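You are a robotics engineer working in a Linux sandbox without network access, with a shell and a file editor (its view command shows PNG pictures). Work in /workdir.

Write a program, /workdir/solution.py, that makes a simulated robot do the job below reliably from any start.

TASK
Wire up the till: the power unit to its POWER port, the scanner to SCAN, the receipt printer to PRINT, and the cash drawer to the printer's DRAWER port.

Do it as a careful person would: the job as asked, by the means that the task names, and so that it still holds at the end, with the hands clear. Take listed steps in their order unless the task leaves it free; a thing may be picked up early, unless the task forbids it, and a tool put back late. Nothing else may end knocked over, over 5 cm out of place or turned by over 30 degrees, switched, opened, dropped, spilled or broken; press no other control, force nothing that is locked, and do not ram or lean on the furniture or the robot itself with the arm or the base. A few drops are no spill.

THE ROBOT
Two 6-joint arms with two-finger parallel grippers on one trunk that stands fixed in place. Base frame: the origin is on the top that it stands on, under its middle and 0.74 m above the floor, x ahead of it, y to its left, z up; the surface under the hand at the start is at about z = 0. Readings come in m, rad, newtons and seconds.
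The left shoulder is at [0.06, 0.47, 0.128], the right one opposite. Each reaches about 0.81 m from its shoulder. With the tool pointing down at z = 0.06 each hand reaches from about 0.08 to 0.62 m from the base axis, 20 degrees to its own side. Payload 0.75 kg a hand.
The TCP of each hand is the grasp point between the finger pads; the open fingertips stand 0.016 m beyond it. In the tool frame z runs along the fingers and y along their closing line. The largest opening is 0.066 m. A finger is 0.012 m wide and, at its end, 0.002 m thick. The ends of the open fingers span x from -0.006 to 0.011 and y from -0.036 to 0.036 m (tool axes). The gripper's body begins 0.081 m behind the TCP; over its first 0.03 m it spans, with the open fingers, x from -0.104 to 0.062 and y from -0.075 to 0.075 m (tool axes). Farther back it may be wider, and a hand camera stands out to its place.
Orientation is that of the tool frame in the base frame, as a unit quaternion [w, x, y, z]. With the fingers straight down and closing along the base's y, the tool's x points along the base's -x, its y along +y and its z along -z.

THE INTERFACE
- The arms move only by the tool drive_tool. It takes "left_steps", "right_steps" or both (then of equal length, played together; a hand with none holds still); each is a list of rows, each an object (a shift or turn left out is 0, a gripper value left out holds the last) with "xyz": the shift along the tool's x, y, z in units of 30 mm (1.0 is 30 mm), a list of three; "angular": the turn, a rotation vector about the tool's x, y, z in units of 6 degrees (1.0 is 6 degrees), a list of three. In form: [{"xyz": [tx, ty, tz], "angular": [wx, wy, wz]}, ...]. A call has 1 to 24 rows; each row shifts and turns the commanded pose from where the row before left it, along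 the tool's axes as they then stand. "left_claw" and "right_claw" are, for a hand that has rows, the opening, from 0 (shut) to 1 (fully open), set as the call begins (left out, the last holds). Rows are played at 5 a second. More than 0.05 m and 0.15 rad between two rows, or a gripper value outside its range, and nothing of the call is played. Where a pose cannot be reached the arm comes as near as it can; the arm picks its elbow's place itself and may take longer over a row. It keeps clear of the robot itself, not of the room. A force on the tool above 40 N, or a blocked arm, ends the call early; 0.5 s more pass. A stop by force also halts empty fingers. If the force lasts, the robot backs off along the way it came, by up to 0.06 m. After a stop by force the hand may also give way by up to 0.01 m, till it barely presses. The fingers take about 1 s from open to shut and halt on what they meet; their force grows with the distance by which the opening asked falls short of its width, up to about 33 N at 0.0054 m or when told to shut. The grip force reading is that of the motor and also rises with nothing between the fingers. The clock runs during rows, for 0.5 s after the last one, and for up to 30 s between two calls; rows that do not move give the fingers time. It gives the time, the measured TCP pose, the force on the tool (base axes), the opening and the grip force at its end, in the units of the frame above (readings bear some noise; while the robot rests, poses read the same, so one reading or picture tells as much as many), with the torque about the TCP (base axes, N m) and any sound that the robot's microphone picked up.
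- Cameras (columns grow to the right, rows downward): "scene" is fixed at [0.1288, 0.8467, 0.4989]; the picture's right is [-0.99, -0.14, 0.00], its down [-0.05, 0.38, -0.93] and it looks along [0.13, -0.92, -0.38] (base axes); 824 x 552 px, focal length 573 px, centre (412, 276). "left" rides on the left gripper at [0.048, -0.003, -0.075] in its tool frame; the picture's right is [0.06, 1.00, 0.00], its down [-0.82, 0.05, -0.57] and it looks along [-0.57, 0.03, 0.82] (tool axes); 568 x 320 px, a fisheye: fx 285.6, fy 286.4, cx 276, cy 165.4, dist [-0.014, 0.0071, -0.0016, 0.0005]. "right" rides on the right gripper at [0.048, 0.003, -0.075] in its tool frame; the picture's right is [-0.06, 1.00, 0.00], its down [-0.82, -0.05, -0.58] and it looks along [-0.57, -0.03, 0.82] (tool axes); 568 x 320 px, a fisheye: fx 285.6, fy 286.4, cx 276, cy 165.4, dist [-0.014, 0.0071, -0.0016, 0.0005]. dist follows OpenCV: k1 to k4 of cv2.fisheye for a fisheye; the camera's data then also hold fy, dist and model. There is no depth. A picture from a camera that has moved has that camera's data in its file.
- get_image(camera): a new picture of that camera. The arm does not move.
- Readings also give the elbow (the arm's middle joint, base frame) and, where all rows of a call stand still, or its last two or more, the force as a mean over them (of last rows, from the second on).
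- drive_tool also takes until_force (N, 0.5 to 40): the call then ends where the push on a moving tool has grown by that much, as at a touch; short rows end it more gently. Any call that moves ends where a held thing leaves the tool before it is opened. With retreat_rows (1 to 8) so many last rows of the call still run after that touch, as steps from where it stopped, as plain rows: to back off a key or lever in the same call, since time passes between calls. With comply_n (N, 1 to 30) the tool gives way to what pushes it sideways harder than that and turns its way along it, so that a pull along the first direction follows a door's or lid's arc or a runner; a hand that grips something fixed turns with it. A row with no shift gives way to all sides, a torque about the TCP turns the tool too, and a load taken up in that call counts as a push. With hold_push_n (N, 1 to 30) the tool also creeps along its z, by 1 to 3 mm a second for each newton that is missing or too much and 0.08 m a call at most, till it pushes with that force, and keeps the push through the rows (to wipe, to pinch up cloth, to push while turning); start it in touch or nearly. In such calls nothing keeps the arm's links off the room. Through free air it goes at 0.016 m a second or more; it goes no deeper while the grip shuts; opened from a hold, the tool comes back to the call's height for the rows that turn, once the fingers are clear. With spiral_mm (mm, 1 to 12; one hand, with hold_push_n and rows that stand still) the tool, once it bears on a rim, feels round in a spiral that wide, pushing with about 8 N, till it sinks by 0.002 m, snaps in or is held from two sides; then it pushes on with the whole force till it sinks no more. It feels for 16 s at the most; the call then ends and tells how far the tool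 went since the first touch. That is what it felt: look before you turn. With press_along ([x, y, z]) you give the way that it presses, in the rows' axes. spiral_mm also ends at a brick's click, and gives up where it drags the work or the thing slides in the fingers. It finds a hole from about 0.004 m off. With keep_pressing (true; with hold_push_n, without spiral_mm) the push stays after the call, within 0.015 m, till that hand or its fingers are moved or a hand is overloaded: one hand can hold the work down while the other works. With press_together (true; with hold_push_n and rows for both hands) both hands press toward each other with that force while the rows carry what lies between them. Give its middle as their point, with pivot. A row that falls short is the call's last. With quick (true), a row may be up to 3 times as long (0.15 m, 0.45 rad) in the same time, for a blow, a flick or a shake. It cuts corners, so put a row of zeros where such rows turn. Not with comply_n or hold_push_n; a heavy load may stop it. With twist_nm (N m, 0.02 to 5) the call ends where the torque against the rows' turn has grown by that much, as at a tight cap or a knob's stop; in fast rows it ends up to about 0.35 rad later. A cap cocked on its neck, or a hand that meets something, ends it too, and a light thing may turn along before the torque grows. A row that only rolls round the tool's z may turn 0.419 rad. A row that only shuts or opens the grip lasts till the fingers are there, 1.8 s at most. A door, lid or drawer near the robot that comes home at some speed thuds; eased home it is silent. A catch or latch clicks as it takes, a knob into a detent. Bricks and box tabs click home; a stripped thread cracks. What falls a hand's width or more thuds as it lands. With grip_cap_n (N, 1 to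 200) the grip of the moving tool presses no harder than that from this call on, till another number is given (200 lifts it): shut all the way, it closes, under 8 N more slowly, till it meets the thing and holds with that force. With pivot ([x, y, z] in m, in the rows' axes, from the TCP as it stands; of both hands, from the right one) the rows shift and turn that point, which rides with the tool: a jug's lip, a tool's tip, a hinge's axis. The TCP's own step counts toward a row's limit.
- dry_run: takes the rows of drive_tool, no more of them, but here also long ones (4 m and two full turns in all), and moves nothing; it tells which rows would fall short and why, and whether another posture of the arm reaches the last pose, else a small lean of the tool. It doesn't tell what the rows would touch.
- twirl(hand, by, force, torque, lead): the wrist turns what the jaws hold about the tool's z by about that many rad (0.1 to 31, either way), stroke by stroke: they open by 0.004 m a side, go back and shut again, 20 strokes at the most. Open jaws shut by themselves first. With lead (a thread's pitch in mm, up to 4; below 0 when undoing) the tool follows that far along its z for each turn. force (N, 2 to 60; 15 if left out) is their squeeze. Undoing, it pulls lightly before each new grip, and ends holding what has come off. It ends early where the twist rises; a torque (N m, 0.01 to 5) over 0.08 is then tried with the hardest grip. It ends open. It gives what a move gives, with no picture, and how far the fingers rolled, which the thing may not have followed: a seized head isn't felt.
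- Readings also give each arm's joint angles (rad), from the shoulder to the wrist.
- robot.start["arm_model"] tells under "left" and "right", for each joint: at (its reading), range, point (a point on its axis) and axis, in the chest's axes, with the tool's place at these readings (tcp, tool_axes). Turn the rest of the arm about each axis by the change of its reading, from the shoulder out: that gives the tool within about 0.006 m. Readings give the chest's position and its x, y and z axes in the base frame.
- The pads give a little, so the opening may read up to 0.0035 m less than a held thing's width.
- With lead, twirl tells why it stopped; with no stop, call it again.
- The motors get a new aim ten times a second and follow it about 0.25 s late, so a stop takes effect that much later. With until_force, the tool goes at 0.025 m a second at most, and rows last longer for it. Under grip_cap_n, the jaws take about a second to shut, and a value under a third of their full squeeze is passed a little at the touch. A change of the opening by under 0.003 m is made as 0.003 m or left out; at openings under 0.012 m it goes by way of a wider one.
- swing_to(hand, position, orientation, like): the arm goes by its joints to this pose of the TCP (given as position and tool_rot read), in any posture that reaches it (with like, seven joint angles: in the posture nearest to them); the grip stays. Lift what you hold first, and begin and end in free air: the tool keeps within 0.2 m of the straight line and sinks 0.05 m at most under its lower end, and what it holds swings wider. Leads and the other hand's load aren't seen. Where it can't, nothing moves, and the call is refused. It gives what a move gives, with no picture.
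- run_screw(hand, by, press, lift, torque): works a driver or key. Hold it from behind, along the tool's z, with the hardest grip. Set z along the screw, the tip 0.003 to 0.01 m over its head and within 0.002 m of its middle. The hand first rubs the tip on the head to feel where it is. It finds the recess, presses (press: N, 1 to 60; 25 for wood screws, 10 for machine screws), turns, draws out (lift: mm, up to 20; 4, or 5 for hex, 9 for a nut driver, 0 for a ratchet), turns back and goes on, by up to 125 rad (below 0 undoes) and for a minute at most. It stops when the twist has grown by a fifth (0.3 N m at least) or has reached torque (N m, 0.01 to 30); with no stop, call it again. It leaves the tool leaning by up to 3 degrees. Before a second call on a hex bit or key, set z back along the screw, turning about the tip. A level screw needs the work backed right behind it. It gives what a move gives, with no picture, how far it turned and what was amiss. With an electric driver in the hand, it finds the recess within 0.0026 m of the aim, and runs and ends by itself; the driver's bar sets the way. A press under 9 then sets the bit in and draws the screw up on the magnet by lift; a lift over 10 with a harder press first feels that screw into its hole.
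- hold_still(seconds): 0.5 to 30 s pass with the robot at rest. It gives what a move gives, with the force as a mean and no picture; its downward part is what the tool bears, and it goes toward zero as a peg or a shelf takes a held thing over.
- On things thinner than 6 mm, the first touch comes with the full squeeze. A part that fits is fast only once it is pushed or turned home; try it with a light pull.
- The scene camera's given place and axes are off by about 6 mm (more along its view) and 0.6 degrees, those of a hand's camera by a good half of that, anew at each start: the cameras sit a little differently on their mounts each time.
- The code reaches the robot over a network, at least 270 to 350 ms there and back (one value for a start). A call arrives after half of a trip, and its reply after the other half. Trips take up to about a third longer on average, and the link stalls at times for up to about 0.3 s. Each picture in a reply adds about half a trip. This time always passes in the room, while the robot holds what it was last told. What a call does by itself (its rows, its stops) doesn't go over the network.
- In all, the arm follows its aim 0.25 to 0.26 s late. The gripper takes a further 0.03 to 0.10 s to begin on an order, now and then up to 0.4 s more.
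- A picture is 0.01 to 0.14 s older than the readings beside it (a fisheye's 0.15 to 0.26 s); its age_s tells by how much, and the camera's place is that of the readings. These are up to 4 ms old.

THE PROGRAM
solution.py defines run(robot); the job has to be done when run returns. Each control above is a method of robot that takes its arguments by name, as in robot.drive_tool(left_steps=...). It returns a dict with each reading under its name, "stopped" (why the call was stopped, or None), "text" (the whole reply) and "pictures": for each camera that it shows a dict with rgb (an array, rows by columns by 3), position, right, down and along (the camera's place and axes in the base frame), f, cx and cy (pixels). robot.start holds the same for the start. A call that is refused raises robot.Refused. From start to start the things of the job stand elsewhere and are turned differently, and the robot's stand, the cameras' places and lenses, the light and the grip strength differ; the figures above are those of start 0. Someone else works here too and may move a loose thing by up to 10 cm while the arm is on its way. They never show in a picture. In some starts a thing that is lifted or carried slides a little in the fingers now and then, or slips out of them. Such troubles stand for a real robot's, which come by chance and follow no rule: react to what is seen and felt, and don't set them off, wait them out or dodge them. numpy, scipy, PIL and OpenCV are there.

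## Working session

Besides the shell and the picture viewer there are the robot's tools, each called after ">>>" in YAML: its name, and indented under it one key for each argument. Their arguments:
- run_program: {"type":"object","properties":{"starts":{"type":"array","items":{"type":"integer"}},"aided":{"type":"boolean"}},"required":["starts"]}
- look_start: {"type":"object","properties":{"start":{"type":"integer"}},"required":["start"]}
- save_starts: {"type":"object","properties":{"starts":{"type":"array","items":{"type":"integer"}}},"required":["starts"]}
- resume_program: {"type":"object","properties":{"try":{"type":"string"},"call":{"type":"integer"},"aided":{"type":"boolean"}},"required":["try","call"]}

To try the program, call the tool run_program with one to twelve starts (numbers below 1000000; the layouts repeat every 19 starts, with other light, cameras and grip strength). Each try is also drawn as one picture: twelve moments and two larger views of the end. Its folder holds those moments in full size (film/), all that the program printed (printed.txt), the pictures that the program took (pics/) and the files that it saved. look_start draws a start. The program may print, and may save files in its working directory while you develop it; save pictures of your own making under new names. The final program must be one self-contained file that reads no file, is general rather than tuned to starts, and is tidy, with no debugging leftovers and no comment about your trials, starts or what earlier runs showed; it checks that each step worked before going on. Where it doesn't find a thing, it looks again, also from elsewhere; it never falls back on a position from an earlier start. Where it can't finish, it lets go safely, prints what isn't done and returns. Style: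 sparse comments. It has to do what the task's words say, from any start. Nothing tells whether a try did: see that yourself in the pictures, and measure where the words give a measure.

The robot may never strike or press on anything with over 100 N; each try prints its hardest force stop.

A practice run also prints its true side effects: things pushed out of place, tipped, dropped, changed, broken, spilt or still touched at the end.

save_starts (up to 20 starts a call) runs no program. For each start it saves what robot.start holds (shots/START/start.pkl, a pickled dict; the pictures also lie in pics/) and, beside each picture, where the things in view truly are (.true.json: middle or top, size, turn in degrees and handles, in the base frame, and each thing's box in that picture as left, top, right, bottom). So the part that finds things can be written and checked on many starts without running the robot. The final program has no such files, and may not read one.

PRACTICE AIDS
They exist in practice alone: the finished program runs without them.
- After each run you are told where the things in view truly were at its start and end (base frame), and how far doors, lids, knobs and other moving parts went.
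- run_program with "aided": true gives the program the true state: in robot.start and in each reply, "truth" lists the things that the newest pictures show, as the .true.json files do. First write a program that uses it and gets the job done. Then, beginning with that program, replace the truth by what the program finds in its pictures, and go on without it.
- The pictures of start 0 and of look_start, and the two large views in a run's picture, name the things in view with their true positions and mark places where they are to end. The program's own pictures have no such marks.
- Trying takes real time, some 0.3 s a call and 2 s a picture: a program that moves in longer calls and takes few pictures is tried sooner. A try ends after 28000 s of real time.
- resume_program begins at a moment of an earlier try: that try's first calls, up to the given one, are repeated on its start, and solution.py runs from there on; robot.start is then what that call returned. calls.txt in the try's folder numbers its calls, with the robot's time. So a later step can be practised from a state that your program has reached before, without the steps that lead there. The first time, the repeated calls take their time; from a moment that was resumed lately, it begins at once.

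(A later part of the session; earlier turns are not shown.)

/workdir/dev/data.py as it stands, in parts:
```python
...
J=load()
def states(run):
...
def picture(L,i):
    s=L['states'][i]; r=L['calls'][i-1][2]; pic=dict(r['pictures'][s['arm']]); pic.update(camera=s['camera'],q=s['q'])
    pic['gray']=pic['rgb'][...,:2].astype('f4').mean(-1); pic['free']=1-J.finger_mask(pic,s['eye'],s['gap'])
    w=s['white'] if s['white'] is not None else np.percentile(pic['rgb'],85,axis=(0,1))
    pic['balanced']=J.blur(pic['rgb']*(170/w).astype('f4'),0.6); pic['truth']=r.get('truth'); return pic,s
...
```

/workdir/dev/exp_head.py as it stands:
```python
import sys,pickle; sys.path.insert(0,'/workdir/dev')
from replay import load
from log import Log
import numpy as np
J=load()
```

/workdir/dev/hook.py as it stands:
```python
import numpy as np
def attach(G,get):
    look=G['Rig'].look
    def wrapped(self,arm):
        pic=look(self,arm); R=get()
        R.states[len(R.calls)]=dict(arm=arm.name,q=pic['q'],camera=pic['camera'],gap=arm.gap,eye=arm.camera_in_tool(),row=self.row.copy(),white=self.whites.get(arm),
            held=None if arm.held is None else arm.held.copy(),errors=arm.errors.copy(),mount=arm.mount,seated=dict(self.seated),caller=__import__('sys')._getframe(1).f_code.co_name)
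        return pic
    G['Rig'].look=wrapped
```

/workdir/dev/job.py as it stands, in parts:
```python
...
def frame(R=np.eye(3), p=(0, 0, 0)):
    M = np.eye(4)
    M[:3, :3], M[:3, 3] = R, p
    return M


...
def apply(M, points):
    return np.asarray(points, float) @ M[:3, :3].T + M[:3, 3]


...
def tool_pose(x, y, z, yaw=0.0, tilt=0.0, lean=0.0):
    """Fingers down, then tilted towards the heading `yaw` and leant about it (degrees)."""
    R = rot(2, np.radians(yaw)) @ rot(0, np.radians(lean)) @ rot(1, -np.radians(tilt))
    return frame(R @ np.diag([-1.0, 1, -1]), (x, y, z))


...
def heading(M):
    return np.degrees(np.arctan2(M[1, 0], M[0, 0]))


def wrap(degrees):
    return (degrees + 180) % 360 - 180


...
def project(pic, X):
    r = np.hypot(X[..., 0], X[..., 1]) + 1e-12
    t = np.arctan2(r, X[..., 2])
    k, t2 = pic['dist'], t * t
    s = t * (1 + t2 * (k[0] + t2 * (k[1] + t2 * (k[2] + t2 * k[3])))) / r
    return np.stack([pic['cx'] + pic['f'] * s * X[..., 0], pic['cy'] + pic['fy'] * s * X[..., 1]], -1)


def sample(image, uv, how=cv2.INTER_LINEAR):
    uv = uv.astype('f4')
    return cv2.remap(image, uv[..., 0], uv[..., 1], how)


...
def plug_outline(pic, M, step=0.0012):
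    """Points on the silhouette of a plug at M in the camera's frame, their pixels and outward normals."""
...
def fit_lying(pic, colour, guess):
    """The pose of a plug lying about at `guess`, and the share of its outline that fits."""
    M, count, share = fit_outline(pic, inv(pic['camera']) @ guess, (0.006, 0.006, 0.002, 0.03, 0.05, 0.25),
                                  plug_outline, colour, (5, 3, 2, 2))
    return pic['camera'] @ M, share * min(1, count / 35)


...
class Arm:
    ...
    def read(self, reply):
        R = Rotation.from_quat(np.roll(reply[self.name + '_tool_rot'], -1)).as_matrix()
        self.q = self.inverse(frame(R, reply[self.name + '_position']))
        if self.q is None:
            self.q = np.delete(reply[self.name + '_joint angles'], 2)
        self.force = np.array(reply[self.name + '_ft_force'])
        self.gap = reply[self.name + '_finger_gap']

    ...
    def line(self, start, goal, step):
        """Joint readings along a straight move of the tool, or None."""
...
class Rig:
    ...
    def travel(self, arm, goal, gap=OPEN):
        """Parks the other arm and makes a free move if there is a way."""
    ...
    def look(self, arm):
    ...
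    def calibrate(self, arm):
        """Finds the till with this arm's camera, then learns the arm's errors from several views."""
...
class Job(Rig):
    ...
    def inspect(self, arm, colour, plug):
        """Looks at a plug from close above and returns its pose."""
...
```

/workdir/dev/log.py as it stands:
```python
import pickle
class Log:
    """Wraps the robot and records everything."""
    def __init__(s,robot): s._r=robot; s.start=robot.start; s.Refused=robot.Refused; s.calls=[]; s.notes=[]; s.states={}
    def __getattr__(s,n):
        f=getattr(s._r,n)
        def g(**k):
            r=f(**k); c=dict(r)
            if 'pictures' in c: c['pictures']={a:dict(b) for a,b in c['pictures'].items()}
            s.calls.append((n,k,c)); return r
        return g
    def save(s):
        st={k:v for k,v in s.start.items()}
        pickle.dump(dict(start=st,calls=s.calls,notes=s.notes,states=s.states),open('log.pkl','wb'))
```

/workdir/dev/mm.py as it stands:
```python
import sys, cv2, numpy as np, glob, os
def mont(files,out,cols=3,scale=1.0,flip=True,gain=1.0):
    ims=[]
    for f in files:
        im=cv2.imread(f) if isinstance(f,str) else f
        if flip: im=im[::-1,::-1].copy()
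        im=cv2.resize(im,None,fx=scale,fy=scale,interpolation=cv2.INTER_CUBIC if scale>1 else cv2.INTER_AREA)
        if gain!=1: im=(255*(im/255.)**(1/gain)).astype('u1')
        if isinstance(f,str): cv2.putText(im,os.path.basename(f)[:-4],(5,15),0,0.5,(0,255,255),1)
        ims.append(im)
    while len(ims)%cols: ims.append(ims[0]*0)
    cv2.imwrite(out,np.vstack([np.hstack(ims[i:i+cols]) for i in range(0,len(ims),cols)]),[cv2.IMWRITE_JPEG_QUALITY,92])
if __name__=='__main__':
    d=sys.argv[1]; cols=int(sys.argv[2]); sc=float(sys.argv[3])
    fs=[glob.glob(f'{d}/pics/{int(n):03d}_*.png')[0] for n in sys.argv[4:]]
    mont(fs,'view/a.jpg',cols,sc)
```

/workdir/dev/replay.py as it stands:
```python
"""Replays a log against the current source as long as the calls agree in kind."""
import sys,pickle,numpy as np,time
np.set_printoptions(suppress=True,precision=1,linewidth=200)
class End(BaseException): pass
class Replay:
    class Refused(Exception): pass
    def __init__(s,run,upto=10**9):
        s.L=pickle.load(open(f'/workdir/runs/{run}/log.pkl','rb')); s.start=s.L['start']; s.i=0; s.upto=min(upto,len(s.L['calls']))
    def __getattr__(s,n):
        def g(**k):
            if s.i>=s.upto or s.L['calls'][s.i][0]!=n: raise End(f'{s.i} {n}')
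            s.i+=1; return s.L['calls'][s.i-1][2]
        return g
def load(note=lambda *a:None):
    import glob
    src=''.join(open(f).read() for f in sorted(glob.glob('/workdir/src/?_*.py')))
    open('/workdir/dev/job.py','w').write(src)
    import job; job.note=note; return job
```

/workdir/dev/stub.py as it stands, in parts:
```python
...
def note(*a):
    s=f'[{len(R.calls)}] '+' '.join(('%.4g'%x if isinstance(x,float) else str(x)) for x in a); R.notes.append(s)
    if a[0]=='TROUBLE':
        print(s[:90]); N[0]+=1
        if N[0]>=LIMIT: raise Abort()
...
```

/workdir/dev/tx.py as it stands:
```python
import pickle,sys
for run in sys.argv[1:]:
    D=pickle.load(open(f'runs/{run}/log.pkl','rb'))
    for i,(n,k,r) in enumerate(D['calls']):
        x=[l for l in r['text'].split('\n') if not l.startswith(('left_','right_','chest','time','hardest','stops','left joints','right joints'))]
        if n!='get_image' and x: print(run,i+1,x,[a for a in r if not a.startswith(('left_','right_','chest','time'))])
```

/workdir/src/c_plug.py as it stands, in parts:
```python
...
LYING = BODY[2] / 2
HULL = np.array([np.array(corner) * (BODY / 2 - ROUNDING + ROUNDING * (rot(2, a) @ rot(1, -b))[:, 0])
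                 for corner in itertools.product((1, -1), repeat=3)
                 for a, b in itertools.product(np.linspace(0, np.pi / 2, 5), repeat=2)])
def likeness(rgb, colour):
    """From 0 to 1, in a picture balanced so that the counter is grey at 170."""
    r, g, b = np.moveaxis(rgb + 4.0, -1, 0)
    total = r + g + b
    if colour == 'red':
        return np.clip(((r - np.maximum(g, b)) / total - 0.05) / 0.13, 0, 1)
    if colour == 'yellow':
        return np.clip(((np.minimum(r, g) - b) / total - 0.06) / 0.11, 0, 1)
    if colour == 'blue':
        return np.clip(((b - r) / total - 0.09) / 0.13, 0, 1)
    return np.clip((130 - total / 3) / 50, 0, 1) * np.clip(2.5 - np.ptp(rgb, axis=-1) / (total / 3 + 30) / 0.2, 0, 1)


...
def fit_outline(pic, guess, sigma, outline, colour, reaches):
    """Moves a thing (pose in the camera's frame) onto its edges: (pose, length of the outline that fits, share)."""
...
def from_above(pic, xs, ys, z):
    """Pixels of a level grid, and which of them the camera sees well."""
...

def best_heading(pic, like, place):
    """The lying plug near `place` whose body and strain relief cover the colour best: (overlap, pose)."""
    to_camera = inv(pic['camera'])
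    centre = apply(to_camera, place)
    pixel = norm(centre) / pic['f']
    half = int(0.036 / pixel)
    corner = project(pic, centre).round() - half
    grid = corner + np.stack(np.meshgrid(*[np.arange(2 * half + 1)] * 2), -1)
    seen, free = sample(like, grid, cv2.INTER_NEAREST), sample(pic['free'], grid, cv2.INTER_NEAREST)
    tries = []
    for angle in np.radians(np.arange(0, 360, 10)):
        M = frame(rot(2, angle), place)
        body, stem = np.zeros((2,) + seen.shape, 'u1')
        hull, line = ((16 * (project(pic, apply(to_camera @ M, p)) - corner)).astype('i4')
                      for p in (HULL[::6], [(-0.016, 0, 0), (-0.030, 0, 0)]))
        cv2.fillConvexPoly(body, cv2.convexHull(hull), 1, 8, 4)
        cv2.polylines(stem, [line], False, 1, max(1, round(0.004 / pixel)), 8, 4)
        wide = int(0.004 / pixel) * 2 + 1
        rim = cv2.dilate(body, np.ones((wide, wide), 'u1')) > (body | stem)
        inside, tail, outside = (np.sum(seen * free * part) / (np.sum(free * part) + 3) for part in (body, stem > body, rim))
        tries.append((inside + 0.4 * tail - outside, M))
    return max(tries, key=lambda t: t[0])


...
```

View /workdir/view/a.jpg

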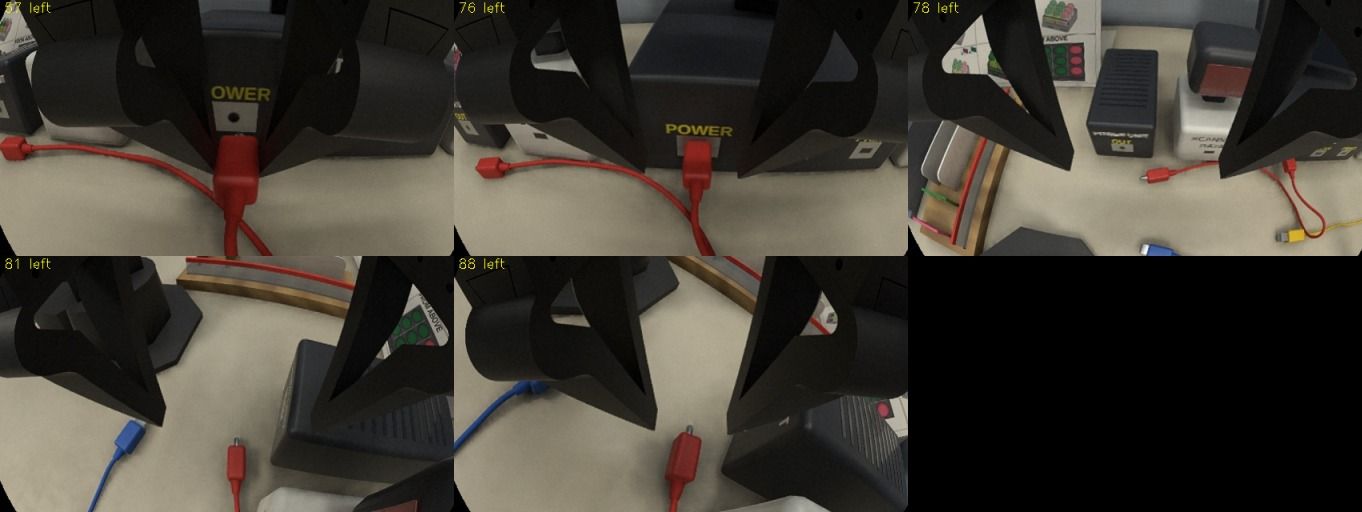

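```bash
cd /workdir/dev; cat t10.py | head -12; python3 - <<'P'
from data import *
for run in('015_start0','015_start3'):
  L=states(run)
  for i in L['states']:
    pic,s=picture(L,i)
    for t in pic['truth']:
        if t['name']=='black plug':
            M=J.frame(J.rot(2,np.radians(t['yaw']+90)),t['centre']); X=J.inv(pic['camera'])@M
            if J.norm(X[:3,3])>.3 or X[2,3]<.05: continue
            _,uv,n=J.plug_outline(pic,X)
            if len(uv)<40 or uv.min()<8 or uv[:,0].max()>560 or uv[:,1].max()>312: continue
            px=pic['f']/J.norm(X[:3,3])*.003
            a,b=(J.sample(pic['balanced'],(uv+k*px*n)[None])[0] for k in(-1.3,1.3))
            print(run,i,'%.2f'%J.norm(X[:3,3]),'in',np.percentile(a.mean(1),[20,50,80]).round(),np.median(a,0).round(),'out',np.percentile(b.mean(1),[10,50,90]).round(),np.median(b,0).round())
P
```

```text
import pickle,sys,time; sys.path.insert(0,'dev')
for f in ('a_geom','b_face','c_plug','d_arm'): exec(open(f'/workdir/src/{f}.py').read())
np.set_printoptions(suppress=True,precision=1,linewidth=190)
OUT=pickle.load(open('dev/obs.pkl','rb')); ROW={'008_start15':(0.381,0.075),'008_start3':(0.281,0.076),'008_start13':(0.383,0.075),'008_start4':(0.381,0.026)}
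good=[];bad=[];t0=time.time()
for run,D in OUT.items():
    arms={h:Arm(h,D['start']) for h in ('left','right')}
    T=[t for o in D['obs'] for t in o['truth'] if 'plug' in t['name']]
    for i,o in enumerate(D['obs']):
        if not o['fit'] or o['fit'][2]<18: continue
        pic=o['pic']; pic['camera']=shift(*ROW[run],0.032)@o['fit'][0]; pic['free']=1-finger_mask(pic,arms[o['h']].mount,0.066)
        uv,seen=from_above(pic,np.arange(0.05,ROW[run][0]-0.01,0.01),np.arange(-0.4,0.4,0.01),0); px=sample(pic['rgb'],uv)[seen].astype('f4'); b=px.sum(1)
015_start0 13 0.27 in [33. 52. 64.] [45. 49. 61.] out [ 98. 152. 173.] [151. 152. 153.]
015_start0 191 0.17 in [35. 40. 90.] [35. 38. 47.] out [ 54.  78. 124.] [72. 77. 88.]
015_start0 197 0.17 in [36. 39. 67.] [34. 38. 47.] out [ 56.  78. 122.] [76. 78. 85.]
015_start0 203 0.17 in [37. 40. 71.] [34. 38. 48.] out [ 56.  76. 123.] [74. 76. 87.]
015_start0 207 0.17 in [36. 41. 64.] [37. 39. 49.] out [ 62.  77. 124.] [76. 77. 86.]
```

```bash
cd /workdir; cat dev/exp_head.py > solution.py; cat >> solution.py <<'P'
import hook
R=None
hook.attach(J.__dict__,lambda:R)
def run(robot):
    global R
    R=Log(robot); J.note=lambda *a:R.notes.append(f'[{len(R.calls)}] '+' '.join(map(str,a))); job=J.Job(R)
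    try:
        for a in (job.right,job.left): job.calibrate(a)
        front=job.row[0,3]
        def plugs():
            out={}
            for n,k,r in [(0,0,R.start)]+R.calls:
                for t in r.get('truth') or []:
                    if t['name'].endswith('plug'): out[(t['name'],t['yaw']>90 or t['yaw']<-90)]=t
            return list(out.values())
        for arm in (job.left,job.right):
            for x,y in ((front-.1,.2),(front-.2,.2),(front-.2,0.03)):
                if job.travel(arm,J.tool_pose(x,-y*arm.side,.22)): job.look(arm)
                else: R.notes.append(f'noview {arm.name} {x} {y}')
            for t in plugs():
                if (t['centre'][1]>-.03)==(arm is job.left):
                    try: job.inspect(arm,t['name'].split()[0],J.frame(J.rot(2,np.radians(t['yaw']+90)),t['centre']))
                    except J.Trouble as e: R.notes.append(f'{t["name"]} {t["centre"]} {e}')
    finally: R.save(); open('notes.txt','w').write('\n'.join(R.notes)+'\n')
P
```

```text
(no output)
```

>>> run_program:
  starts: [20,21,22,24,25,26,27,28,29,30]
  aided: true

```text
start 20: the program ran to its end; ended at 126 s after 64 calls; force stops 0; side effects: none; picture: runs/016_start20/film.png
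truly, at the start (base frame, m): red lead middle [0.331, 0.063, 0.003]; red plug middle [0.344, 0.287, 0.008], turned -3.0 degrees; red plug middle [0.318, -0.161, 0.008], turned 177.0 degrees; yellow lead middle [0.322, -0.25, 0.003]; yellow plug middle [0.339, -0.025, 0.008], turned -4.0 degrees; yellow plug middle [0.304, -0.475, 0.008], turned 176.0 degrees; blue lead middle [0.202, 0.151, 0.003]; blue plug middle [0.259, 0.368, 0.008], turned -15.0 degrees; blue plug middle [0.145, -0.066, 0.008], turned 165.0 degrees; black lead middle [0.205, -0.109, 0.003]; black plug middle [0.171, 0.113, 0.008], turned 10.0 degrees; black plug middle [0.237, -0.331, 0.008], turned -172.0 degrees
truly, at the end (base frame, m): red lead middle [0.331, 0.063, 0.003]; red plug middle [0.344, 0.287, 0.008], turned -3.0 degrees; red plug middle [0.318, -0.161, 0.008], turned 177.0 degrees; yellow lead middle [0.322, -0.25, 0.003]; yellow plug middle [0.339, -0.025, 0.008], turned -4.0 degrees; yellow plug middle [0.304, -0.475, 0.008], turned 176.0 degrees; blue lead middle [0.202, 0.151, 0.003]; blue plug middle [0.259, 0.368, 0.008], turned -15.0 degrees; blue plug middle [0.145, -0.066, 0.008], turned 165.0 degrees; black lead middle [0.205, -0.109, 0.003]; black plug middle [0.171, 0.113, 0.008], turned 10.0 degrees; black plug middle [0.237, -0.331, 0.008], turned -172.0 degrees

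start 21: the program ran to its end; ended at 131 s after 66 calls; force stops 0; side effects: none; picture: runs/016_start21/film.png
truly, at the start (base frame, m): red lead middle [0.335, 0.221, 0.003]; red plug middle [0.347, 0.445, 0.008], turned -3.0 degrees; red plug middle [0.324, -0.002, 0.008], turned 177.0 degrees; yellow lead middle [0.252, -0.061, 0.003]; yellow plug middle [0.276, 0.164, 0.008], turned -4.0 degrees; yellow plug middle [0.23, -0.286, 0.008], turned 175.0 degrees; blue lead middle [0.221, 0.105, 0.003]; blue plug middle [0.215, 0.328, 0.008], turned 2.0 degrees; blue plug middle [0.226, -0.119, 0.008], turned -180.0 degrees; black lead middle [0.3, -0.129, 0.004]; black plug middle [0.229, 0.081, 0.009], turned 30.0 degrees; black plug middle [0.341, -0.348, 0.008], turned -169.0 degrees
truly, at the end (base frame, m): red lead middle [0.335, 0.221, 0.003]; red plug middle [0.347, 0.445, 0.008], turned -3.0 degrees; red plug middle [0.324, -0.002, 0.008], turned 177.0 degrees; yellow lead middle [0.252, -0.061, 0.003]; yellow plug middle [0.276, 0.164, 0.008], turned -4.0 degrees; yellow plug middle [0.23, -0.286, 0.008], turned 175.0 degrees; blue lead middle [0.221, 0.105, 0.003]; blue plug middle [0.226, -0.119, 0.008], turned -180.0 degrees; black lead middle [0.3, -0.129, 0.004]; black plug middle [0.229, 0.081, 0.009], turned 30.0 degrees; black plug middle [0.341, -0.348, 0.008], turned -169.0 degrees; front fence middle [0.338, 0.594, 0.029], turned 0.0 degrees; fittings block middle [0.338, 0.642, 0.01], turned -90.0 degrees

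start 22: the program ran to its end; ended at 133 s after 72 calls; force stops 0; side effects: none; picture: runs/016_start22/film.png
truly, at the start (base frame, m): red lead middle [0.236, 0.061, 0.003]; red plug middle [0.255, 0.284, 0.008], turned -5.0 degrees; red plug middle [0.216, -0.163, 0.008], turned 175.0 degrees; yellow lead middle [0.154, -0.087, 0.003]; yellow plug middle [0.163, 0.139, 0.008], turned -2.0 degrees; yellow plug middle [0.145, -0.312, 0.008], turned 178.0 degrees; blue lead middle [0.111, 0.109, 0.003]; blue plug middle [0.153, 0.329, 0.008], turned -12.0 degrees; blue plug middle [0.082, -0.112, 0.008], turned 174.0 degrees; black lead middle [0.043, -0.118, 0.003]; black plug middle [0.075, 0.104, 0.008], turned -8.0 degrees; black plug middle [0.012, -0.34, 0.008], turned 172.0 degrees
truly, at the end (base frame, m): red lead middle [0.236, 0.061, 0.003]; red plug middle [0.255, 0.284, 0.008], turned -5.0 degrees; red plug middle [0.216, -0.163, 0.008], turned 175.0 degrees; yellow lead middle [0.154, -0.087, 0.003]; yellow plug middle [0.163, 0.139, 0.008], turned -2.0 degrees; yellow plug middle [0.145, -0.312, 0.008], turned 178.0 degrees; blue lead middle [0.111, 0.109, 0.003]; blue plug middle [0.153, 0.329, 0.008], turned -12.0 degrees; blue plug middle [0.082, -0.112, 0.008], turned 174.0 degrees; black lead middle [0.043, -0.118, 0.003]; black plug middle [0.075, 0.104, 0.008], turned -8.0 degrees; black plug middle [0.012, -0.34, 0.008], turned 172.0 degrees; front fence middle [0.238, 0.594, 0.029], turned 0.0 degrees; lane divider middle [0.268, 0.642, 0.038], turned -90.0 degrees; fittings block middle [0.238, 0.642, 0.01], turned -90.0 degrees; price ticket middle [0.163, 0.66, 0.03], turned -90.0 degrees

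start 24: the program ran to its end; ended at 126 s after 63 calls; force stops 0; side effects: none; picture: runs/016_start24/film.png
truly, at the start (base frame, m): red lead middle [0.3, 0.099, 0.003]; red plug middle [0.276, 0.322, 0.008], turned 6.0 degrees; red plug middle [0.324, -0.124, 0.008], turned -174.0 degrees; yellow lead middle [0.178, -0.158, 0.004]; yellow plug middle [0.128, 0.062, 0.008], turned 9.0 degrees; yellow plug middle [0.237, -0.376, 0.008], turned -166.0 degrees; blue lead middle [0.228, 0.016, 0.003]; blue plug middle [0.248, 0.239, 0.008], turned -5.0 degrees; blue plug middle [0.21, -0.207, 0.008], turned 175.0 degrees; black lead middle [0.18, -0.043, 0.003]; black plug middle [0.191, 0.178, 0.008], turned 2.0 degrees; black plug middle [0.169, -0.261, 0.008], turned -168.0 degrees
truly, at the end (base frame, m): red lead middle [0.3, 0.099, 0.003]; red plug middle [0.276, 0.322, 0.008], turned 6.0 degrees; red plug middle [0.324, -0.124, 0.008], turned -174.0 degrees; yellow lead middle [0.178, -0.158, 0.004]; yellow plug middle [0.128, 0.062, 0.008], turned 9.0 degrees; yellow plug middle [0.237, -0.376, 0.008], turned -166.0 degrees; blue lead middle [0.228, 0.016, 0.003]; blue plug middle [0.248, 0.239, 0.008], turned -5.0 degrees; blue plug middle [0.21, -0.207, 0.008], turned 175.0 degrees; black lead middle [0.18, -0.043, 0.003]; black plug middle [0.191, 0.178, 0.008], turned 2.0 degrees; black plug middle [0.169, -0.261, 0.008], turned -168.0 degrees; front fence middle [0.338, 0.594, 0.029], turned 0.0 degrees; price ticket middle [0.213, 0.66, 0.03], turned -90.0 degrees; price ticket middle [0.263, 0.66, 0.03], turned -90.0 degrees; lane divider middle [0.368, 0.642, 0.038], turned -90.0 degrees

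start 25: the program ran to its end; ended at 112 s after 65 calls; force stops 0; side effects: none; picture: runs/016_start25/film.png
truly, at the start (base frame, m): red lead middle [0.275, 0.183, 0.003]; red plug middle [0.217, 0.399, 0.008], turned 15.0 degrees; red plug middle [0.332, -0.034, 0.008], turned -165.0 degrees; yellow lead middle [0.227, -0.199, 0.003]; yellow plug middle [0.249, 0.026, 0.008], turned -6.0 degrees; yellow plug middle [0.202, -0.423, 0.008], turned 174.0 degrees; blue lead middle [0.229, 0.01, 0.003]; blue plug middle [0.254, 0.233, 0.008], turned -5.0 degrees; blue plug middle [0.19, -0.211, 0.008], turned 165.0 degrees; black lead middle [0.128, -0.009, 0.003]; black plug middle [0.147, 0.214, 0.008], turned -5.0 degrees; black plug middle [0.109, -0.232, 0.008], turned 175.0 degrees
truly, at the end (base frame, m): red lead middle [0.275, 0.183, 0.003]; red plug middle [0.217, 0.399, 0.008], turned 15.0 degrees; red plug middle [0.332, -0.034, 0.008], turned -165.0 degrees; yellow lead middle [0.227, -0.199, 0.003]; yellow plug middle [0.249, 0.026, 0.008], turned -6.0 degrees; yellow plug middle [0.202, -0.423, 0.008], turned 174.0 degrees; blue lead middle [0.229, 0.01, 0.003]; blue plug middle [0.254, 0.233, 0.008], turned -5.0 degrees; blue plug middle [0.19, -0.211, 0.008], turned 165.0 degrees; black lead middle [0.128, -0.009, 0.003]; black plug middle [0.147, 0.214, 0.008], turned -5.0 degrees; black plug middle [0.109, -0.232, 0.008], turned 175.0 degrees; front fence middle [0.338, 0.594, 0.029], turned 0.0 degrees; price ticket middle [0.213, 0.66, 0.03], turned -90.0 degrees; price ticket middle [0.263, 0.66, 0.03], turned -90.0 degrees; lane divider middle [0.368, 0.642, 0.038], turned -90.0 degrees

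start 26: the program ran to its end; ended at 110 s after 62 calls; force stops 0; side effects: none; picture: runs/016_start26/film.png
truly, at the start (base frame, m): red lead middle [0.302, 0.125, 0.003]; red plug middle [0.305, 0.349, 0.008], turned -1.0 degrees; red plug middle [0.308, -0.098, 0.008], turned -174.0 degrees; yellow lead middle [0.294, -0.231, 0.003]; yellow plug middle [0.273, -0.006, 0.008], turned 3.0 degrees; yellow plug middle [0.316, -0.456, 0.008], turned -175.0 degrees; blue lead middle [0.245, 0.056, 0.003]; blue plug middle [0.245, 0.28, 0.008], turned 0.0 degrees; blue plug middle [0.246, -0.168, 0.008], turned -180.0 degrees; black lead middle [0.196, -0.119, 0.003]; black plug middle [0.19, 0.105, 0.008], turned 2.0 degrees; black plug middle [0.202, -0.343, 0.008], turned -178.0 degrees
truly, at the end (base frame, m): red lead middle [0.302, 0.125, 0.003]; red plug middle [0.305, 0.349, 0.008], turned -1.0 degrees; red plug middle [0.308, -0.098, 0.008], turned -174.0 degrees; yellow lead middle [0.294, -0.231, 0.003]; yellow plug middle [0.273, -0.006, 0.008], turned 3.0 degrees; yellow plug middle [0.316, -0.456, 0.008], turned -175.0 degrees; blue lead middle [0.245, 0.056, 0.003]; blue plug middle [0.245, 0.28, 0.008], turned 0.0 degrees; blue plug middle [0.246, -0.168, 0.008], turned -180.0 degrees; black lead middle [0.196, -0.119, 0.003]; black plug middle [0.19, 0.105, 0.008], turned 2.0 degrees; black plug middle [0.202, -0.343, 0.008], turned -178.0 degrees; front fence middle [0.338, 0.594, 0.029], turned 0.0 degrees; price ticket middle [0.213, 0.66, 0.03], turned -90.0 degrees; price ticket middle [0.263, 0.66, 0.03], turned -90.0 degrees; lane divider middle [0.368, 0.642, 0.038], turned -90.0 degrees

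start 27: the program ran to its end; ended at 110 s after 62 calls; force stops 0; side effects: none; picture: runs/016_start27/film.png
truly, at the start (base frame, m): red lead middle [0.33, 0.148, 0.003]; red plug middle [0.311, 0.371, 0.008], turned 5.0 degrees; red plug middle [0.349, -0.075, 0.008], turned -175.0 degrees; yellow lead middle [0.287, -0.169, 0.003]; yellow plug middle [0.28, 0.057, 0.008], turned 2.0 degrees; yellow plug middle [0.294, -0.395, 0.008], turned -178.0 degrees; blue lead middle [0.25, 0.025, 0.003]; blue plug middle [0.203, 0.244, 0.008], turned 12.0 degrees; blue plug middle [0.297, -0.194, 0.008], turned -168.0 degrees; black lead middle [0.185, -0.11, 0.003]; black plug middle [0.179, 0.114, 0.008], turned 2.0 degrees; black plug middle [0.191, -0.334, 0.008], turned -178.0 degrees
truly, at the end (base frame, m): red lead middle [0.33, 0.148, 0.003]; red plug middle [0.311, 0.371, 0.008], turned 5.0 degrees; red plug middle [0.349, -0.075, 0.008], turned -175.0 degrees; yellow lead middle [0.287, -0.169, 0.003]; yellow plug middle [0.28, 0.057, 0.008], turned 2.0 degrees; yellow plug middle [0.294, -0.395, 0.008], turned -178.0 degrees; blue lead middle [0.25, 0.025, 0.003]; blue plug middle [0.203, 0.244, 0.008], turned 12.0 degrees; blue plug middle [0.297, -0.194, 0.008], turned -168.0 degrees; black lead middle [0.185, -0.11, 0.003]; black plug middle [0.179, 0.114, 0.008], turned 2.0 degrees; black plug middle [0.191, -0.334, 0.008], turned -178.0 degrees; front fence middle [0.338, 0.594, 0.029], turned 0.0 degrees; price ticket middle [0.213, 0.66, 0.03], turned -90.0 degrees; price ticket middle [0.263, 0.66, 0.03], turned -90.0 degrees; lane divider middle [0.368, 0.642, 0.038], turned -90.0 degrees

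start 28: the program ran to its end; ended at 128 s after 69 calls; force stops 0; side effects: none; picture: runs/016_start28/film.png
truly, at the start (base frame, m): red lead middle [0.244, 0.197, 0.003]; red plug middle [0.206, 0.418, 0.008], turned 10.0 degrees; red plug middle [0.282, -0.024, 0.008], turned -170.0 degrees; yellow lead middle [0.235, -0.209, 0.003]; yellow plug middle [0.187, 0.011, 0.008], turned 18.0 degrees; yellow plug middle [0.258, -0.434, 0.008], turned -178.0 degrees; blue lead middle [0.242, 0.012, 0.003]; blue plug middle [0.218, 0.235, 0.008], turned 5.0 degrees; blue plug middle [0.267, -0.211, 0.008], turned -173.0 degrees; black lead middle [0.241, -0.117, 0.003]; black plug middle [0.21, 0.105, 0.008], turned 8.0 degrees; black plug middle [0.273, -0.338, 0.008], turned -170.0 degrees
truly, at the end (base frame, m): red lead middle [0.244, 0.197, 0.003]; red plug middle [0.206, 0.418, 0.008], turned 10.0 degrees; red plug middle [0.282, -0.024, 0.008], turned -170.0 degrees; yellow lead middle [0.235, -0.209, 0.003]; yellow plug middle [0.187, 0.011, 0.008], turned 18.0 degrees; yellow plug middle [0.258, -0.434, 0.008], turned -178.0 degrees; blue lead middle [0.242, 0.012, 0.003]; blue plug middle [0.218, 0.235, 0.008], turned 5.0 degrees; blue plug middle [0.267, -0.211, 0.008], turned -173.0 degrees; black lead middle [0.241, -0.117, 0.003]; black plug middle [0.21, 0.105, 0.008], turned 8.0 degrees; black plug middle [0.273, -0.338, 0.008], turned -170.0 degrees; front fence middle [0.288, 0.594, 0.029], turned 0.0 degrees; lane divider middle [0.318, 0.642, 0.038], turned -90.0 degrees; price ticket middle [0.213, 0.66, 0.03], turned -90.0 degrees; price ticket middle [0.163, 0.66, 0.03], turned -90.0 degrees

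start 29: the program ran to its end; ended at 116 s after 61 calls; force stops 0; side effects: none; picture: runs/016_start29/film.png
truly, at the start (base frame, m): red lead middle [0.323, 0.064, 0.003]; red plug middle [0.306, 0.288, 0.008], turned 4.0 degrees; red plug middle [0.34, -0.159, 0.008], turned -176.0 degrees; yellow lead middle [0.267, -0.075, 0.003]; yellow plug middle [0.289, 0.15, 0.008], turned -5.0 degrees; yellow plug middle [0.247, -0.3, 0.008], turned 175.0 degrees; blue lead middle [0.191, 0.011, 0.003]; blue plug middle [0.147, 0.23, 0.008], turned 11.0 degrees; blue plug middle [0.236, -0.209, 0.008], turned -169.0 degrees; black lead middle [0.109, -0.02, 0.003]; black plug middle [0.049, 0.196, 0.008], turned 15.0 degrees; black plug middle [0.168, -0.236, 0.008], turned -165.0 degrees
truly, at the end (base frame, m): red lead middle [0.323, 0.064, 0.003]; red plug middle [0.306, 0.288, 0.008], turned 4.0 degrees; red plug middle [0.34, -0.159, 0.008], turned -176.0 degrees; yellow lead middle [0.267, -0.075, 0.003]; yellow plug middle [0.289, 0.15, 0.008], turned -5.0 degrees; yellow plug middle [0.247, -0.3, 0.008], turned 175.0 degrees; blue lead middle [0.191, 0.011, 0.003]; blue plug middle [0.147, 0.23, 0.008], turned 11.0 degrees; blue plug middle [0.236, -0.209, 0.008], turned -169.0 degrees; black lead middle [0.109, -0.02, 0.003]; black plug middle [0.049, 0.196, 0.008], turned 15.0 degrees; black plug middle [0.168, -0.236, 0.008], turned -165.0 degrees; fittings block middle [0.338, 0.642, 0.01], turned -90.0 degrees

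start 30: the program ran to its end; ended at 107 s after 63 calls; force stops 0; side effects: none; picture: runs/016_start30/film.png
truly, at the start (base frame, m): red lead middle [0.33, 0.162, 0.003]; red plug middle [0.341, 0.386, 0.008], turned -3.0 degrees; red plug middle [0.32, -0.062, 0.008], turned 177.0 degrees; yellow lead middle [0.284, -0.113, 0.003]; yellow plug middle [0.288, 0.109, 0.008], turned 7.0 degrees; yellow plug middle [0.289, -0.333, 0.008], turned -166.0 degrees; blue lead middle [0.224, 0.098, 0.003]; blue plug middle [0.288, 0.312, 0.008], turned -16.0 degrees; blue plug middle [0.161, -0.117, 0.008], turned 163.0 degrees; black lead middle [0.271, 0.01, 0.005]; black plug middle [0.216, 0.227, 0.008], turned 20.0 degrees; black plug middle [0.302, -0.212, 0.008], turned -177.0 degrees
truly, at the end (base frame, m): red lead middle [0.33, 0.162, 0.003]; red plug middle [0.341, 0.386, 0.008], turned -3.0 degrees; red plug middle [0.32, -0.062, 0.008], turned 177.0 degrees; yellow lead middle [0.284, -0.113, 0.003]; yellow plug middle [0.288, 0.109, 0.008], turned 7.0 degrees; yellow plug middle [0.289, -0.333, 0.008], turned -166.0 degrees; blue lead middle [0.224, 0.098, 0.003]; blue plug middle [0.288, 0.312, 0.008], turned -16.0 degrees; blue plug middle [0.161, -0.117, 0.008], turned 163.0 degrees; black lead middle [0.271, 0.01, 0.005]; black plug middle [0.216, 0.227, 0.008], turned 20.0 degrees; black plug middle [0.302, -0.212, 0.008], turned -177.0 degrees; front fence middle [0.338, 0.594, 0.029], turned 0.0 degrees; price ticket middle [0.213, 0.66, 0.03], turned -90.0 degrees; price ticket middle [0.263, 0.66, 0.03], turned -90.0 degrees; lane divider middle [0.368, 0.642, 0.038], turned -90.0 degrees
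```

```bash
cd /workdir; for d in runs/016*; do echo $d $(grep learn $d/notes.txt | tail -1 | tr -s ' ' | cut -c1-150); grep 'noview\|plug' $d/notes.txt | cut -c1-90; rm -rf $d/pics; done; python3 dev/tx.py $(ls runs | grep 016) | tail
```

```text
runs/016_start20 [30] learn [2. 1. 1. 0. 1. 1. 1. 2. 1. 1. 1. 1. 1. 1.] [374. 75.4 31.5 -1. ]
black plug [0.237, -0.331, 0.008] the plug is not where it was seen
runs/016_start21 [30] learn [5. 3. 9. 4. 4. 2. 4. 1. 1. 2. 1. 1. 1. 0.] [382.3 72.7 31.7 -10.6]
black plug [0.229, 0.081, 0.009] the plug is not where it was seen
black plug [0.341, -0.348, 0.008] the plug is not where it was seen
runs/016_start22 [37] learn [1. 3. 5. 1. 1. 3. 3. 3. 1. 1. 2. 3. 2. 1.] [280.8 76.1 31.5 2.9]
black plug [0.012, -0.34, 0.008] the plug is not where it was seen
runs/016_start24 [32] learn [1. 2. 3. 2. 1. 2. 3. 1. 1. 1. 1. 2. 3. 0.] [385.2 74.1 31.5 -4. ]
black plug [0.191, 0.178, 0.008] the plug is not where it was seen
runs/016_start25 [32] learn [12. 5. 6. 6. 4. 3. 4. 2. 1. 1. 1. 2. 2. 1.] [383.2 71. 31.5 -14.8]
black plug [0.109, -0.232, 0.008] the plug is not where it was seen
runs/016_start26 [30] learn [6. 4. 0. 4. 6. 2. 2. 3. 1. 2. 4. 0. 3. 1.] [383.9 80.3 31.4 11.8]
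black plug [0.19, 0.105, 0.008] the plug is not where it was seen
black plug [0.202, -0.343, 0.008] the plug is not where it was seen
runs/016_start27 [30] learn [8. 2. 3. 4. 2. 1. 2. 1. 2. 1. 0. 2. 2. 2.] [380.2 71.3 31.5 -11.8]
black plug [0.179, 0.114, 0.008] the plug is not where it was seen
black plug [0.191, -0.334, 0.008] the plug is not where it was seen
runs/016_start28 [33] learn [2. 4. 1. 2. 3. 3. 2. 2. 1. 2. 3. 2. 1. 1.] [337.5 73.7 31.6 -3. ]
black plug [0.21, 0.105, 0.008] the plug is not where it was seen
black plug [0.273, -0.338, 0.008] the plug is not where it was seen
runs/016_start29 [30] learn [4. 2. 3. 2. 4. 2. 1. 0. 1. 0. 1. 2. 1. 2.] [376.7 77.4 31.4 7. ]
runs/016_start30 [30] learn [3. 1. 1. 1. 4. 1. 2. 4. 0. 3. 1. 1. 3. 2.] [377.5 77.3 31.5 10.4]
black plug [0.302, -0.212, 0.008] the plug is not where it was seen
016_start22 48 ['every row is in reach'] ['stopped', 'text', 'every row is in reach', 'truth', 'pictures']
016_start22 51 ['every row is in reach'] ['stopped', 'text', 'every row is in reach', 'truth', 'pictures']
016_start25 39 ['every row is in reach'] ['stopped', 'text', 'every row is in reach', 'truth', 'pictures']
016_start25 42 ['every row is in reach'] ['stopped', 'text', 'every row is in reach', 'truth', 'pictures']
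016_start25 58 ['every row is in reach'] ['stopped', 'text', 'every row is in reach', 'truth', 'pictures']
016_start25 61 ['every row is in reach'] ['stopped', 'text', 'every row is in reach', 'truth', 'pictures']
016_start28 29 ['every row is in reach'] ['stopped', 'text', 'every row is in reach', 'truth', 'pictures']
016_start28 40 ['every row is in reach'] ['stopped', 'text', 'every row is in reach', 'truth', 'pictures']
016_start28 43 ['every row is in reach'] ['stopped', 'text', 'every row is in reach', 'truth', 'pictures']
016_start28 62 ['every row is in reach'] ['stopped', 'text', 'every row is in reach', 'truth', 'pictures']
```

```bash
cd /workdir/dev; cat > u7.py <<'P'
from data import *
from mm import mont
ims=[]
for run in ('016_start20','016_start26','016_start28'):
  L=states(run)
  for i,s in L['states'].items():
    if s['caller']!='scan': continue
    pic,s=picture(L,i); tool=pic['camera']@J.inv(s['eye']); aim=J.apply(tool,(0,0,.09))
    t=min([t for t in pic['truth'] if 'plug' in t['name']],key=lambda t:J.norm(t['centre']-aim)); col=t['name'].split()[0]
    M,sh=J.fit_lying(pic,col,J.frame(J.rot(2,np.radians(t['yaw']+90)),t['centre']))
    X,Y=np.meshgrid(np.arange(.04,-.06,-.00025),np.arange(.02,-.02,-.00025),indexing='ij')
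    im=J.sample(pic['balanced'],J.project(pic,J.apply(J.inv(pic['camera'])@M,np.stack([X,Y,0*X],-1))),cv2.INTER_CUBIC)
    im=(255*(np.clip(im[...,::-1],0,255)/255)**.7).astype('u1').copy()
    for k in range(0,400,40): cv2.line(im,(0,k),(12,k),(0,255,0))
    for k in range(0,160,20): cv2.line(im,(k,390),(k,400),(0,255,0))
    ims.append(im)
mont(ims,'../view/a.jpg',12,.9,flip=False)
P
python3 u7.py
```

```text
(no output)
```

View /workdir/view/a.jpg

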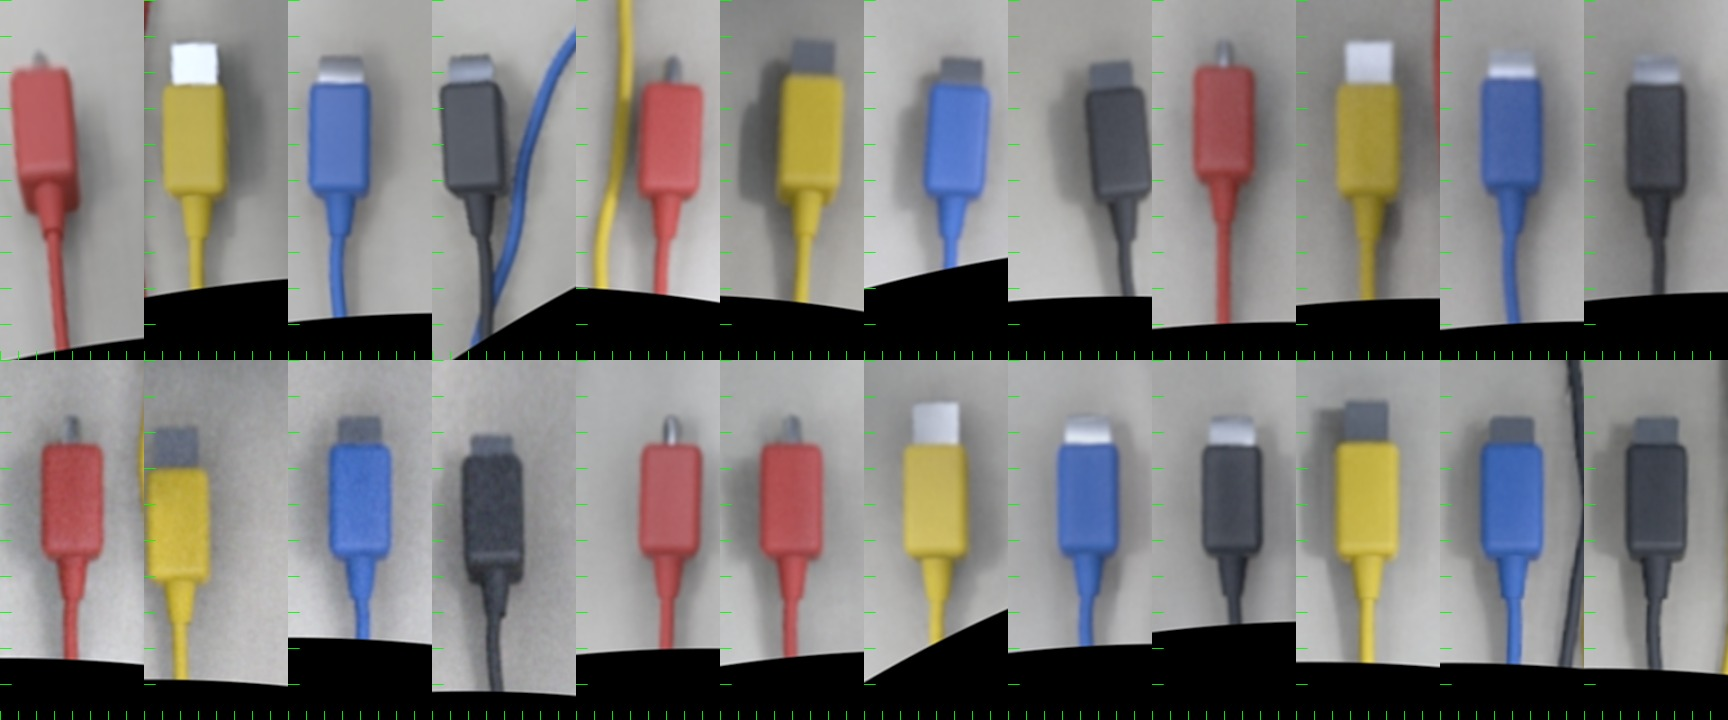

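```bash
cd /workdir; python3 - <<'P'
p='src/c_plug.py'; s=open(p).read()
s=s.replace("""    return np.clip((130 - total / 3) / 50, 0, 1) * np.clip(2.5 - np.ptp(rgb, axis=-1) / (total / 3 + 30) / 0.2, 0, 1)
""","""    return np.clip(np.log(480 / total) / 1.5, 0, 1) * np.clip(2.5 - np.ptp(rgb, axis=-1) / (total / 3 + 30) / 0.2, 0, 1)
""")
old=s[s.index("def best_heading"):]
new='''def stem_contrast(pic, like, M):
    """How clearly the strain relief stands out behind a plug at M; None if it is hidden."""
    X = inv(pic['camera']) @ M
    axis = apply(X, np.outer(np.linspace(-0.020, -0.030, 8), [1, 0, 0]))
    across = np.cross(X[:3, 0], X[:3, 3])
    uv = project(pic, axis + np.array([0, -0.0058, 0.0058])[:, None, None] * across / norm(across))
    seen = sample(pic['free'], uv, cv2.INTER_NEAREST).all(0)
    middle, left, right = sample(like, uv)[:, seen]
    return np.mean(middle - 0.7 * np.minimum(left, right) - 0.3 * np.maximum(left, right)) if seen.sum() > 2 else None


def best_heading(pic, like, place):
    """The lying plug near `place` whose body and strain relief cover the colour best: (overlap, pose)."""
    to_camera = inv(pic['camera'])
    centre = apply(to_camera, place)
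    pixel = norm(centre) / pic['f']
    half = int(0.036 / pixel)
    corner = project(pic, centre).round() - half
    grid = corner + np.stack(np.meshgrid(*[np.arange(2 * half + 1)] * 2), -1)
    seen, free = sample(like, grid, cv2.INTER_NEAREST), sample(pic['free'], grid, cv2.INTER_NEAREST)
    tries = []
    for angle in np.radians(np.arange(0, 360, 10)):
        M = frame(rot(2, angle), place)
        body, stem = np.zeros((2,) + seen.shape, 'u1')
        hull, line = ((16 * (project(pic, apply(to_camera @ M, p)) - corner)).astype('i4')
                      for p in (HULL[::6], [(-0.016, 0, 0), (-0.030, 0, 0)]))
        cv2.fillConvexPoly(body, cv2.convexHull(hull), 1, 8, 4)
        cv2.polylines(stem, [line], False, 1, max(1, round(0.004 / pixel)), 8, 4)
        wide = int(0.004 / pixel) * 2 + 1
        rim = cv2.dilate(body, np.ones((wide, wide), 'u1')) > (body | stem)
        inside, tail, outside = (np.sum(seen * free * part) / (np.sum(free * part) + 3) for part in (body, stem > body, rim))
        tries.append((inside + 0.4 * tail - outside, M))
    return max(tries, key=lambda t: t[0])


def fit_lying(pic, colour, guess):
    """The pose of a plug lying about at `guess`, and the share of its outline that fits."""
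    sigma = (0.006, 0.002, 0.006, 0.03, 0.25, 0.05) if is_rolled(guess) else (0.006, 0.006, 0.002, 0.03, 0.05, 0.25)
    M, count, share = fit_outline(pic, inv(pic['camera']) @ guess, sigma, plug_outline, colour, (5, 3, 2, 2))
    return pic['camera'] @ M, share * min(1, count / 35)


def is_rolled(M):
    return abs(M[2, 1]) > abs(M[2, 2])


def find_plugs(pic, colour, front):
    """The plugs of a colour that lie in view before the devices: (pose, quality)."""
    xs, ys = np.arange(-0.06, front, 0.0015), np.arange(-0.6, 0.6, 0.0015)
    like = likeness(pic['balanced'], colour).astype('f4')
    uv, seen = from_above(pic, xs, ys, LYING)
    plugs = []
    for level in (0.75, 0.6, 0.42) if colour == 'black' else (0.5,):
        depth = 0.0015 * cv2.distanceTransform(((sample(like, uv) > level) & seen).astype('u1'), cv2.DIST_L2, 5)
        count, labels, stats, middles = cv2.connectedComponentsWithStats((depth > 0.0058).astype('u1'))
        for k in range(1, count):
            place = np.array([xs[0] + 0.0015 * middles[k, 1], ys[0] + 0.0015 * middles[k, 0], LYING])
            if stats[k, 2:4].max() > 34 or depth[labels == k].max() > 0.018 or any(norm(M[:3, 3] - place) < 0.012 for M, _ in plugs):
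                continue
            overlap, guess = best_heading(pic, like, place)
            if overlap < 0.5:
                continue
            M, share = fit_lying(pic, colour, guess)
            if share < 0.9:
                M, share = max((M, share), fit_lying(pic, colour, M @ frame(rot(0, np.pi / 2), (0, 0, 0.001))),
                               key=lambda fit: fit[1] - 0.1 * is_rolled(fit[0]))
            stem, flipped = (stem_contrast(pic, like, P) for P in (M, M @ frame(rot(2, np.pi))))
            note('cand', M, overlap, share, stem, flipped)
            if share > 0.55 and stem is not None and stem > 0.12:
                plugs.append((M, share))
    return plugs

'''
s=s.replace(old,new); open(p,'w').write(s)
P
cd dev; cat > u8.py <<'P'
from data import *
import time
rows=[]; t0=time.time(); miss=[]
for run in sorted(r for r in os.listdir('../runs') if any(r.startswith(a) for a in sys.argv[1:])):
  L=states(run)
  for i,s in L['states'].items():
    pic,s=picture(L,i)
    if s['held'] is not None or i<30 or not pic['truth']: continue
    for col in J.TIP:
        C=[]; J.note=lambda *a:C.append(a[1:]); F=J.find_plugs(pic,col,s['row'][0,3]-.003)
        T=[t for t in pic['truth'] if t['name']==col+' plug']
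        for M,o,sh,st,fl in C:
            t=min(T,key=lambda t:J.norm(t['centre']-M[:3,3]),default=None); ok=t is not None and J.norm(t['centre']-M[:3,3])<.016
            if t is not None and t['centre'][2]>.02 and J.norm(t['centre']-M[:3,3])<.07: continue
            rows.append(dict(run=run,i=i,col=col,ok=ok,o=o,sh=sh,st=st,fl=fl,M=M,d=J.norm(M[:3,3]-pic['camera'][:3,3]),dh=J.wrap(J.heading(M)-t['yaw']-90) if ok else 0,rolled=J.is_rolled(M),trolled=ok and t['foot_top_z'][1]>.0165,acc=any(M is f[0] for f in F)))
        for t in T:
            X=J.inv(pic['camera'])@J.frame(J.rot(2,np.radians(t['yaw']+90)),t['centre']); uv=J.project(pic,J.apply(X,J.HULL[::6]*1.5))
            if t['centre'][2]<.02 and J.norm(X[:3,3])<min(.45,2.3*pic['camera'][2,3]) and J.sample(pic['free'],uv[None],0).all():
                miss.append((run,i,col,t['centre'],any(J.norm(f[0][:3,3]-t['centre'])<.016 for f in F)))
pickle.dump((rows,miss),open('u8.pkl','wb')); print(time.time()-t0)
P
cat > u9.py <<'P'
import pickle,pl,numpy as np
rows,miss=pickle.load(open('u8.pkl','rb')); P=[[],[]]
for col in('red','blue','black','yellow'):
    R=[r for r in rows if r['col']==col]; c=lambda r:(0,0,255) if not r['ok'] else (255,0,255) if abs(r['dh'])>20 and not r['trolled'] else (255,0,0) if r['rolled'] else (0,160,0)
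    P[0].append([(r['sh'],r['o'],c(r)) for r in R]); P[1].append([(r['sh'],-.3 if r['st'] is None else r['st'],c(r)) for r in R])
    m=[x for x in miss if x[2]==col]; print(col,len(m),'missed',[(x[0][4:],x[1]) for x in m if not x[4]][:14],'false',[(r['run'][4:],r['i']) for r in R if r['acc'] and not r['ok']][:10],'flip',[(r['run'][4:],r['i']) for r in R if r['acc'] and abs(r['dh'])>20 and not r['trolled']][:10])
pl.grid(P,w=360,h=300)
P
python3 u8.py 016 015; python3 u9.py
```

```text
48.2992889881134
red 93 missed [('start24', 48)] false [] flip [('start0', 32)]
blue 94 missed [('start21', 44)] false [] flip []
black 89 missed [('start20', 50), ('start21', 66), ('start22', 72), ('start25', 44)] false [] flip [('start0', 187), ('start0', 189), ('start0', 193), ('start0', 195), ('start0', 199), ('start0', 201), ('start0', 205), ('start20', 36), ('start20', 54), ('start20', 56)]
yellow 94 missed [] false [] flip [('start0', 199), ('start25', 55)]
```

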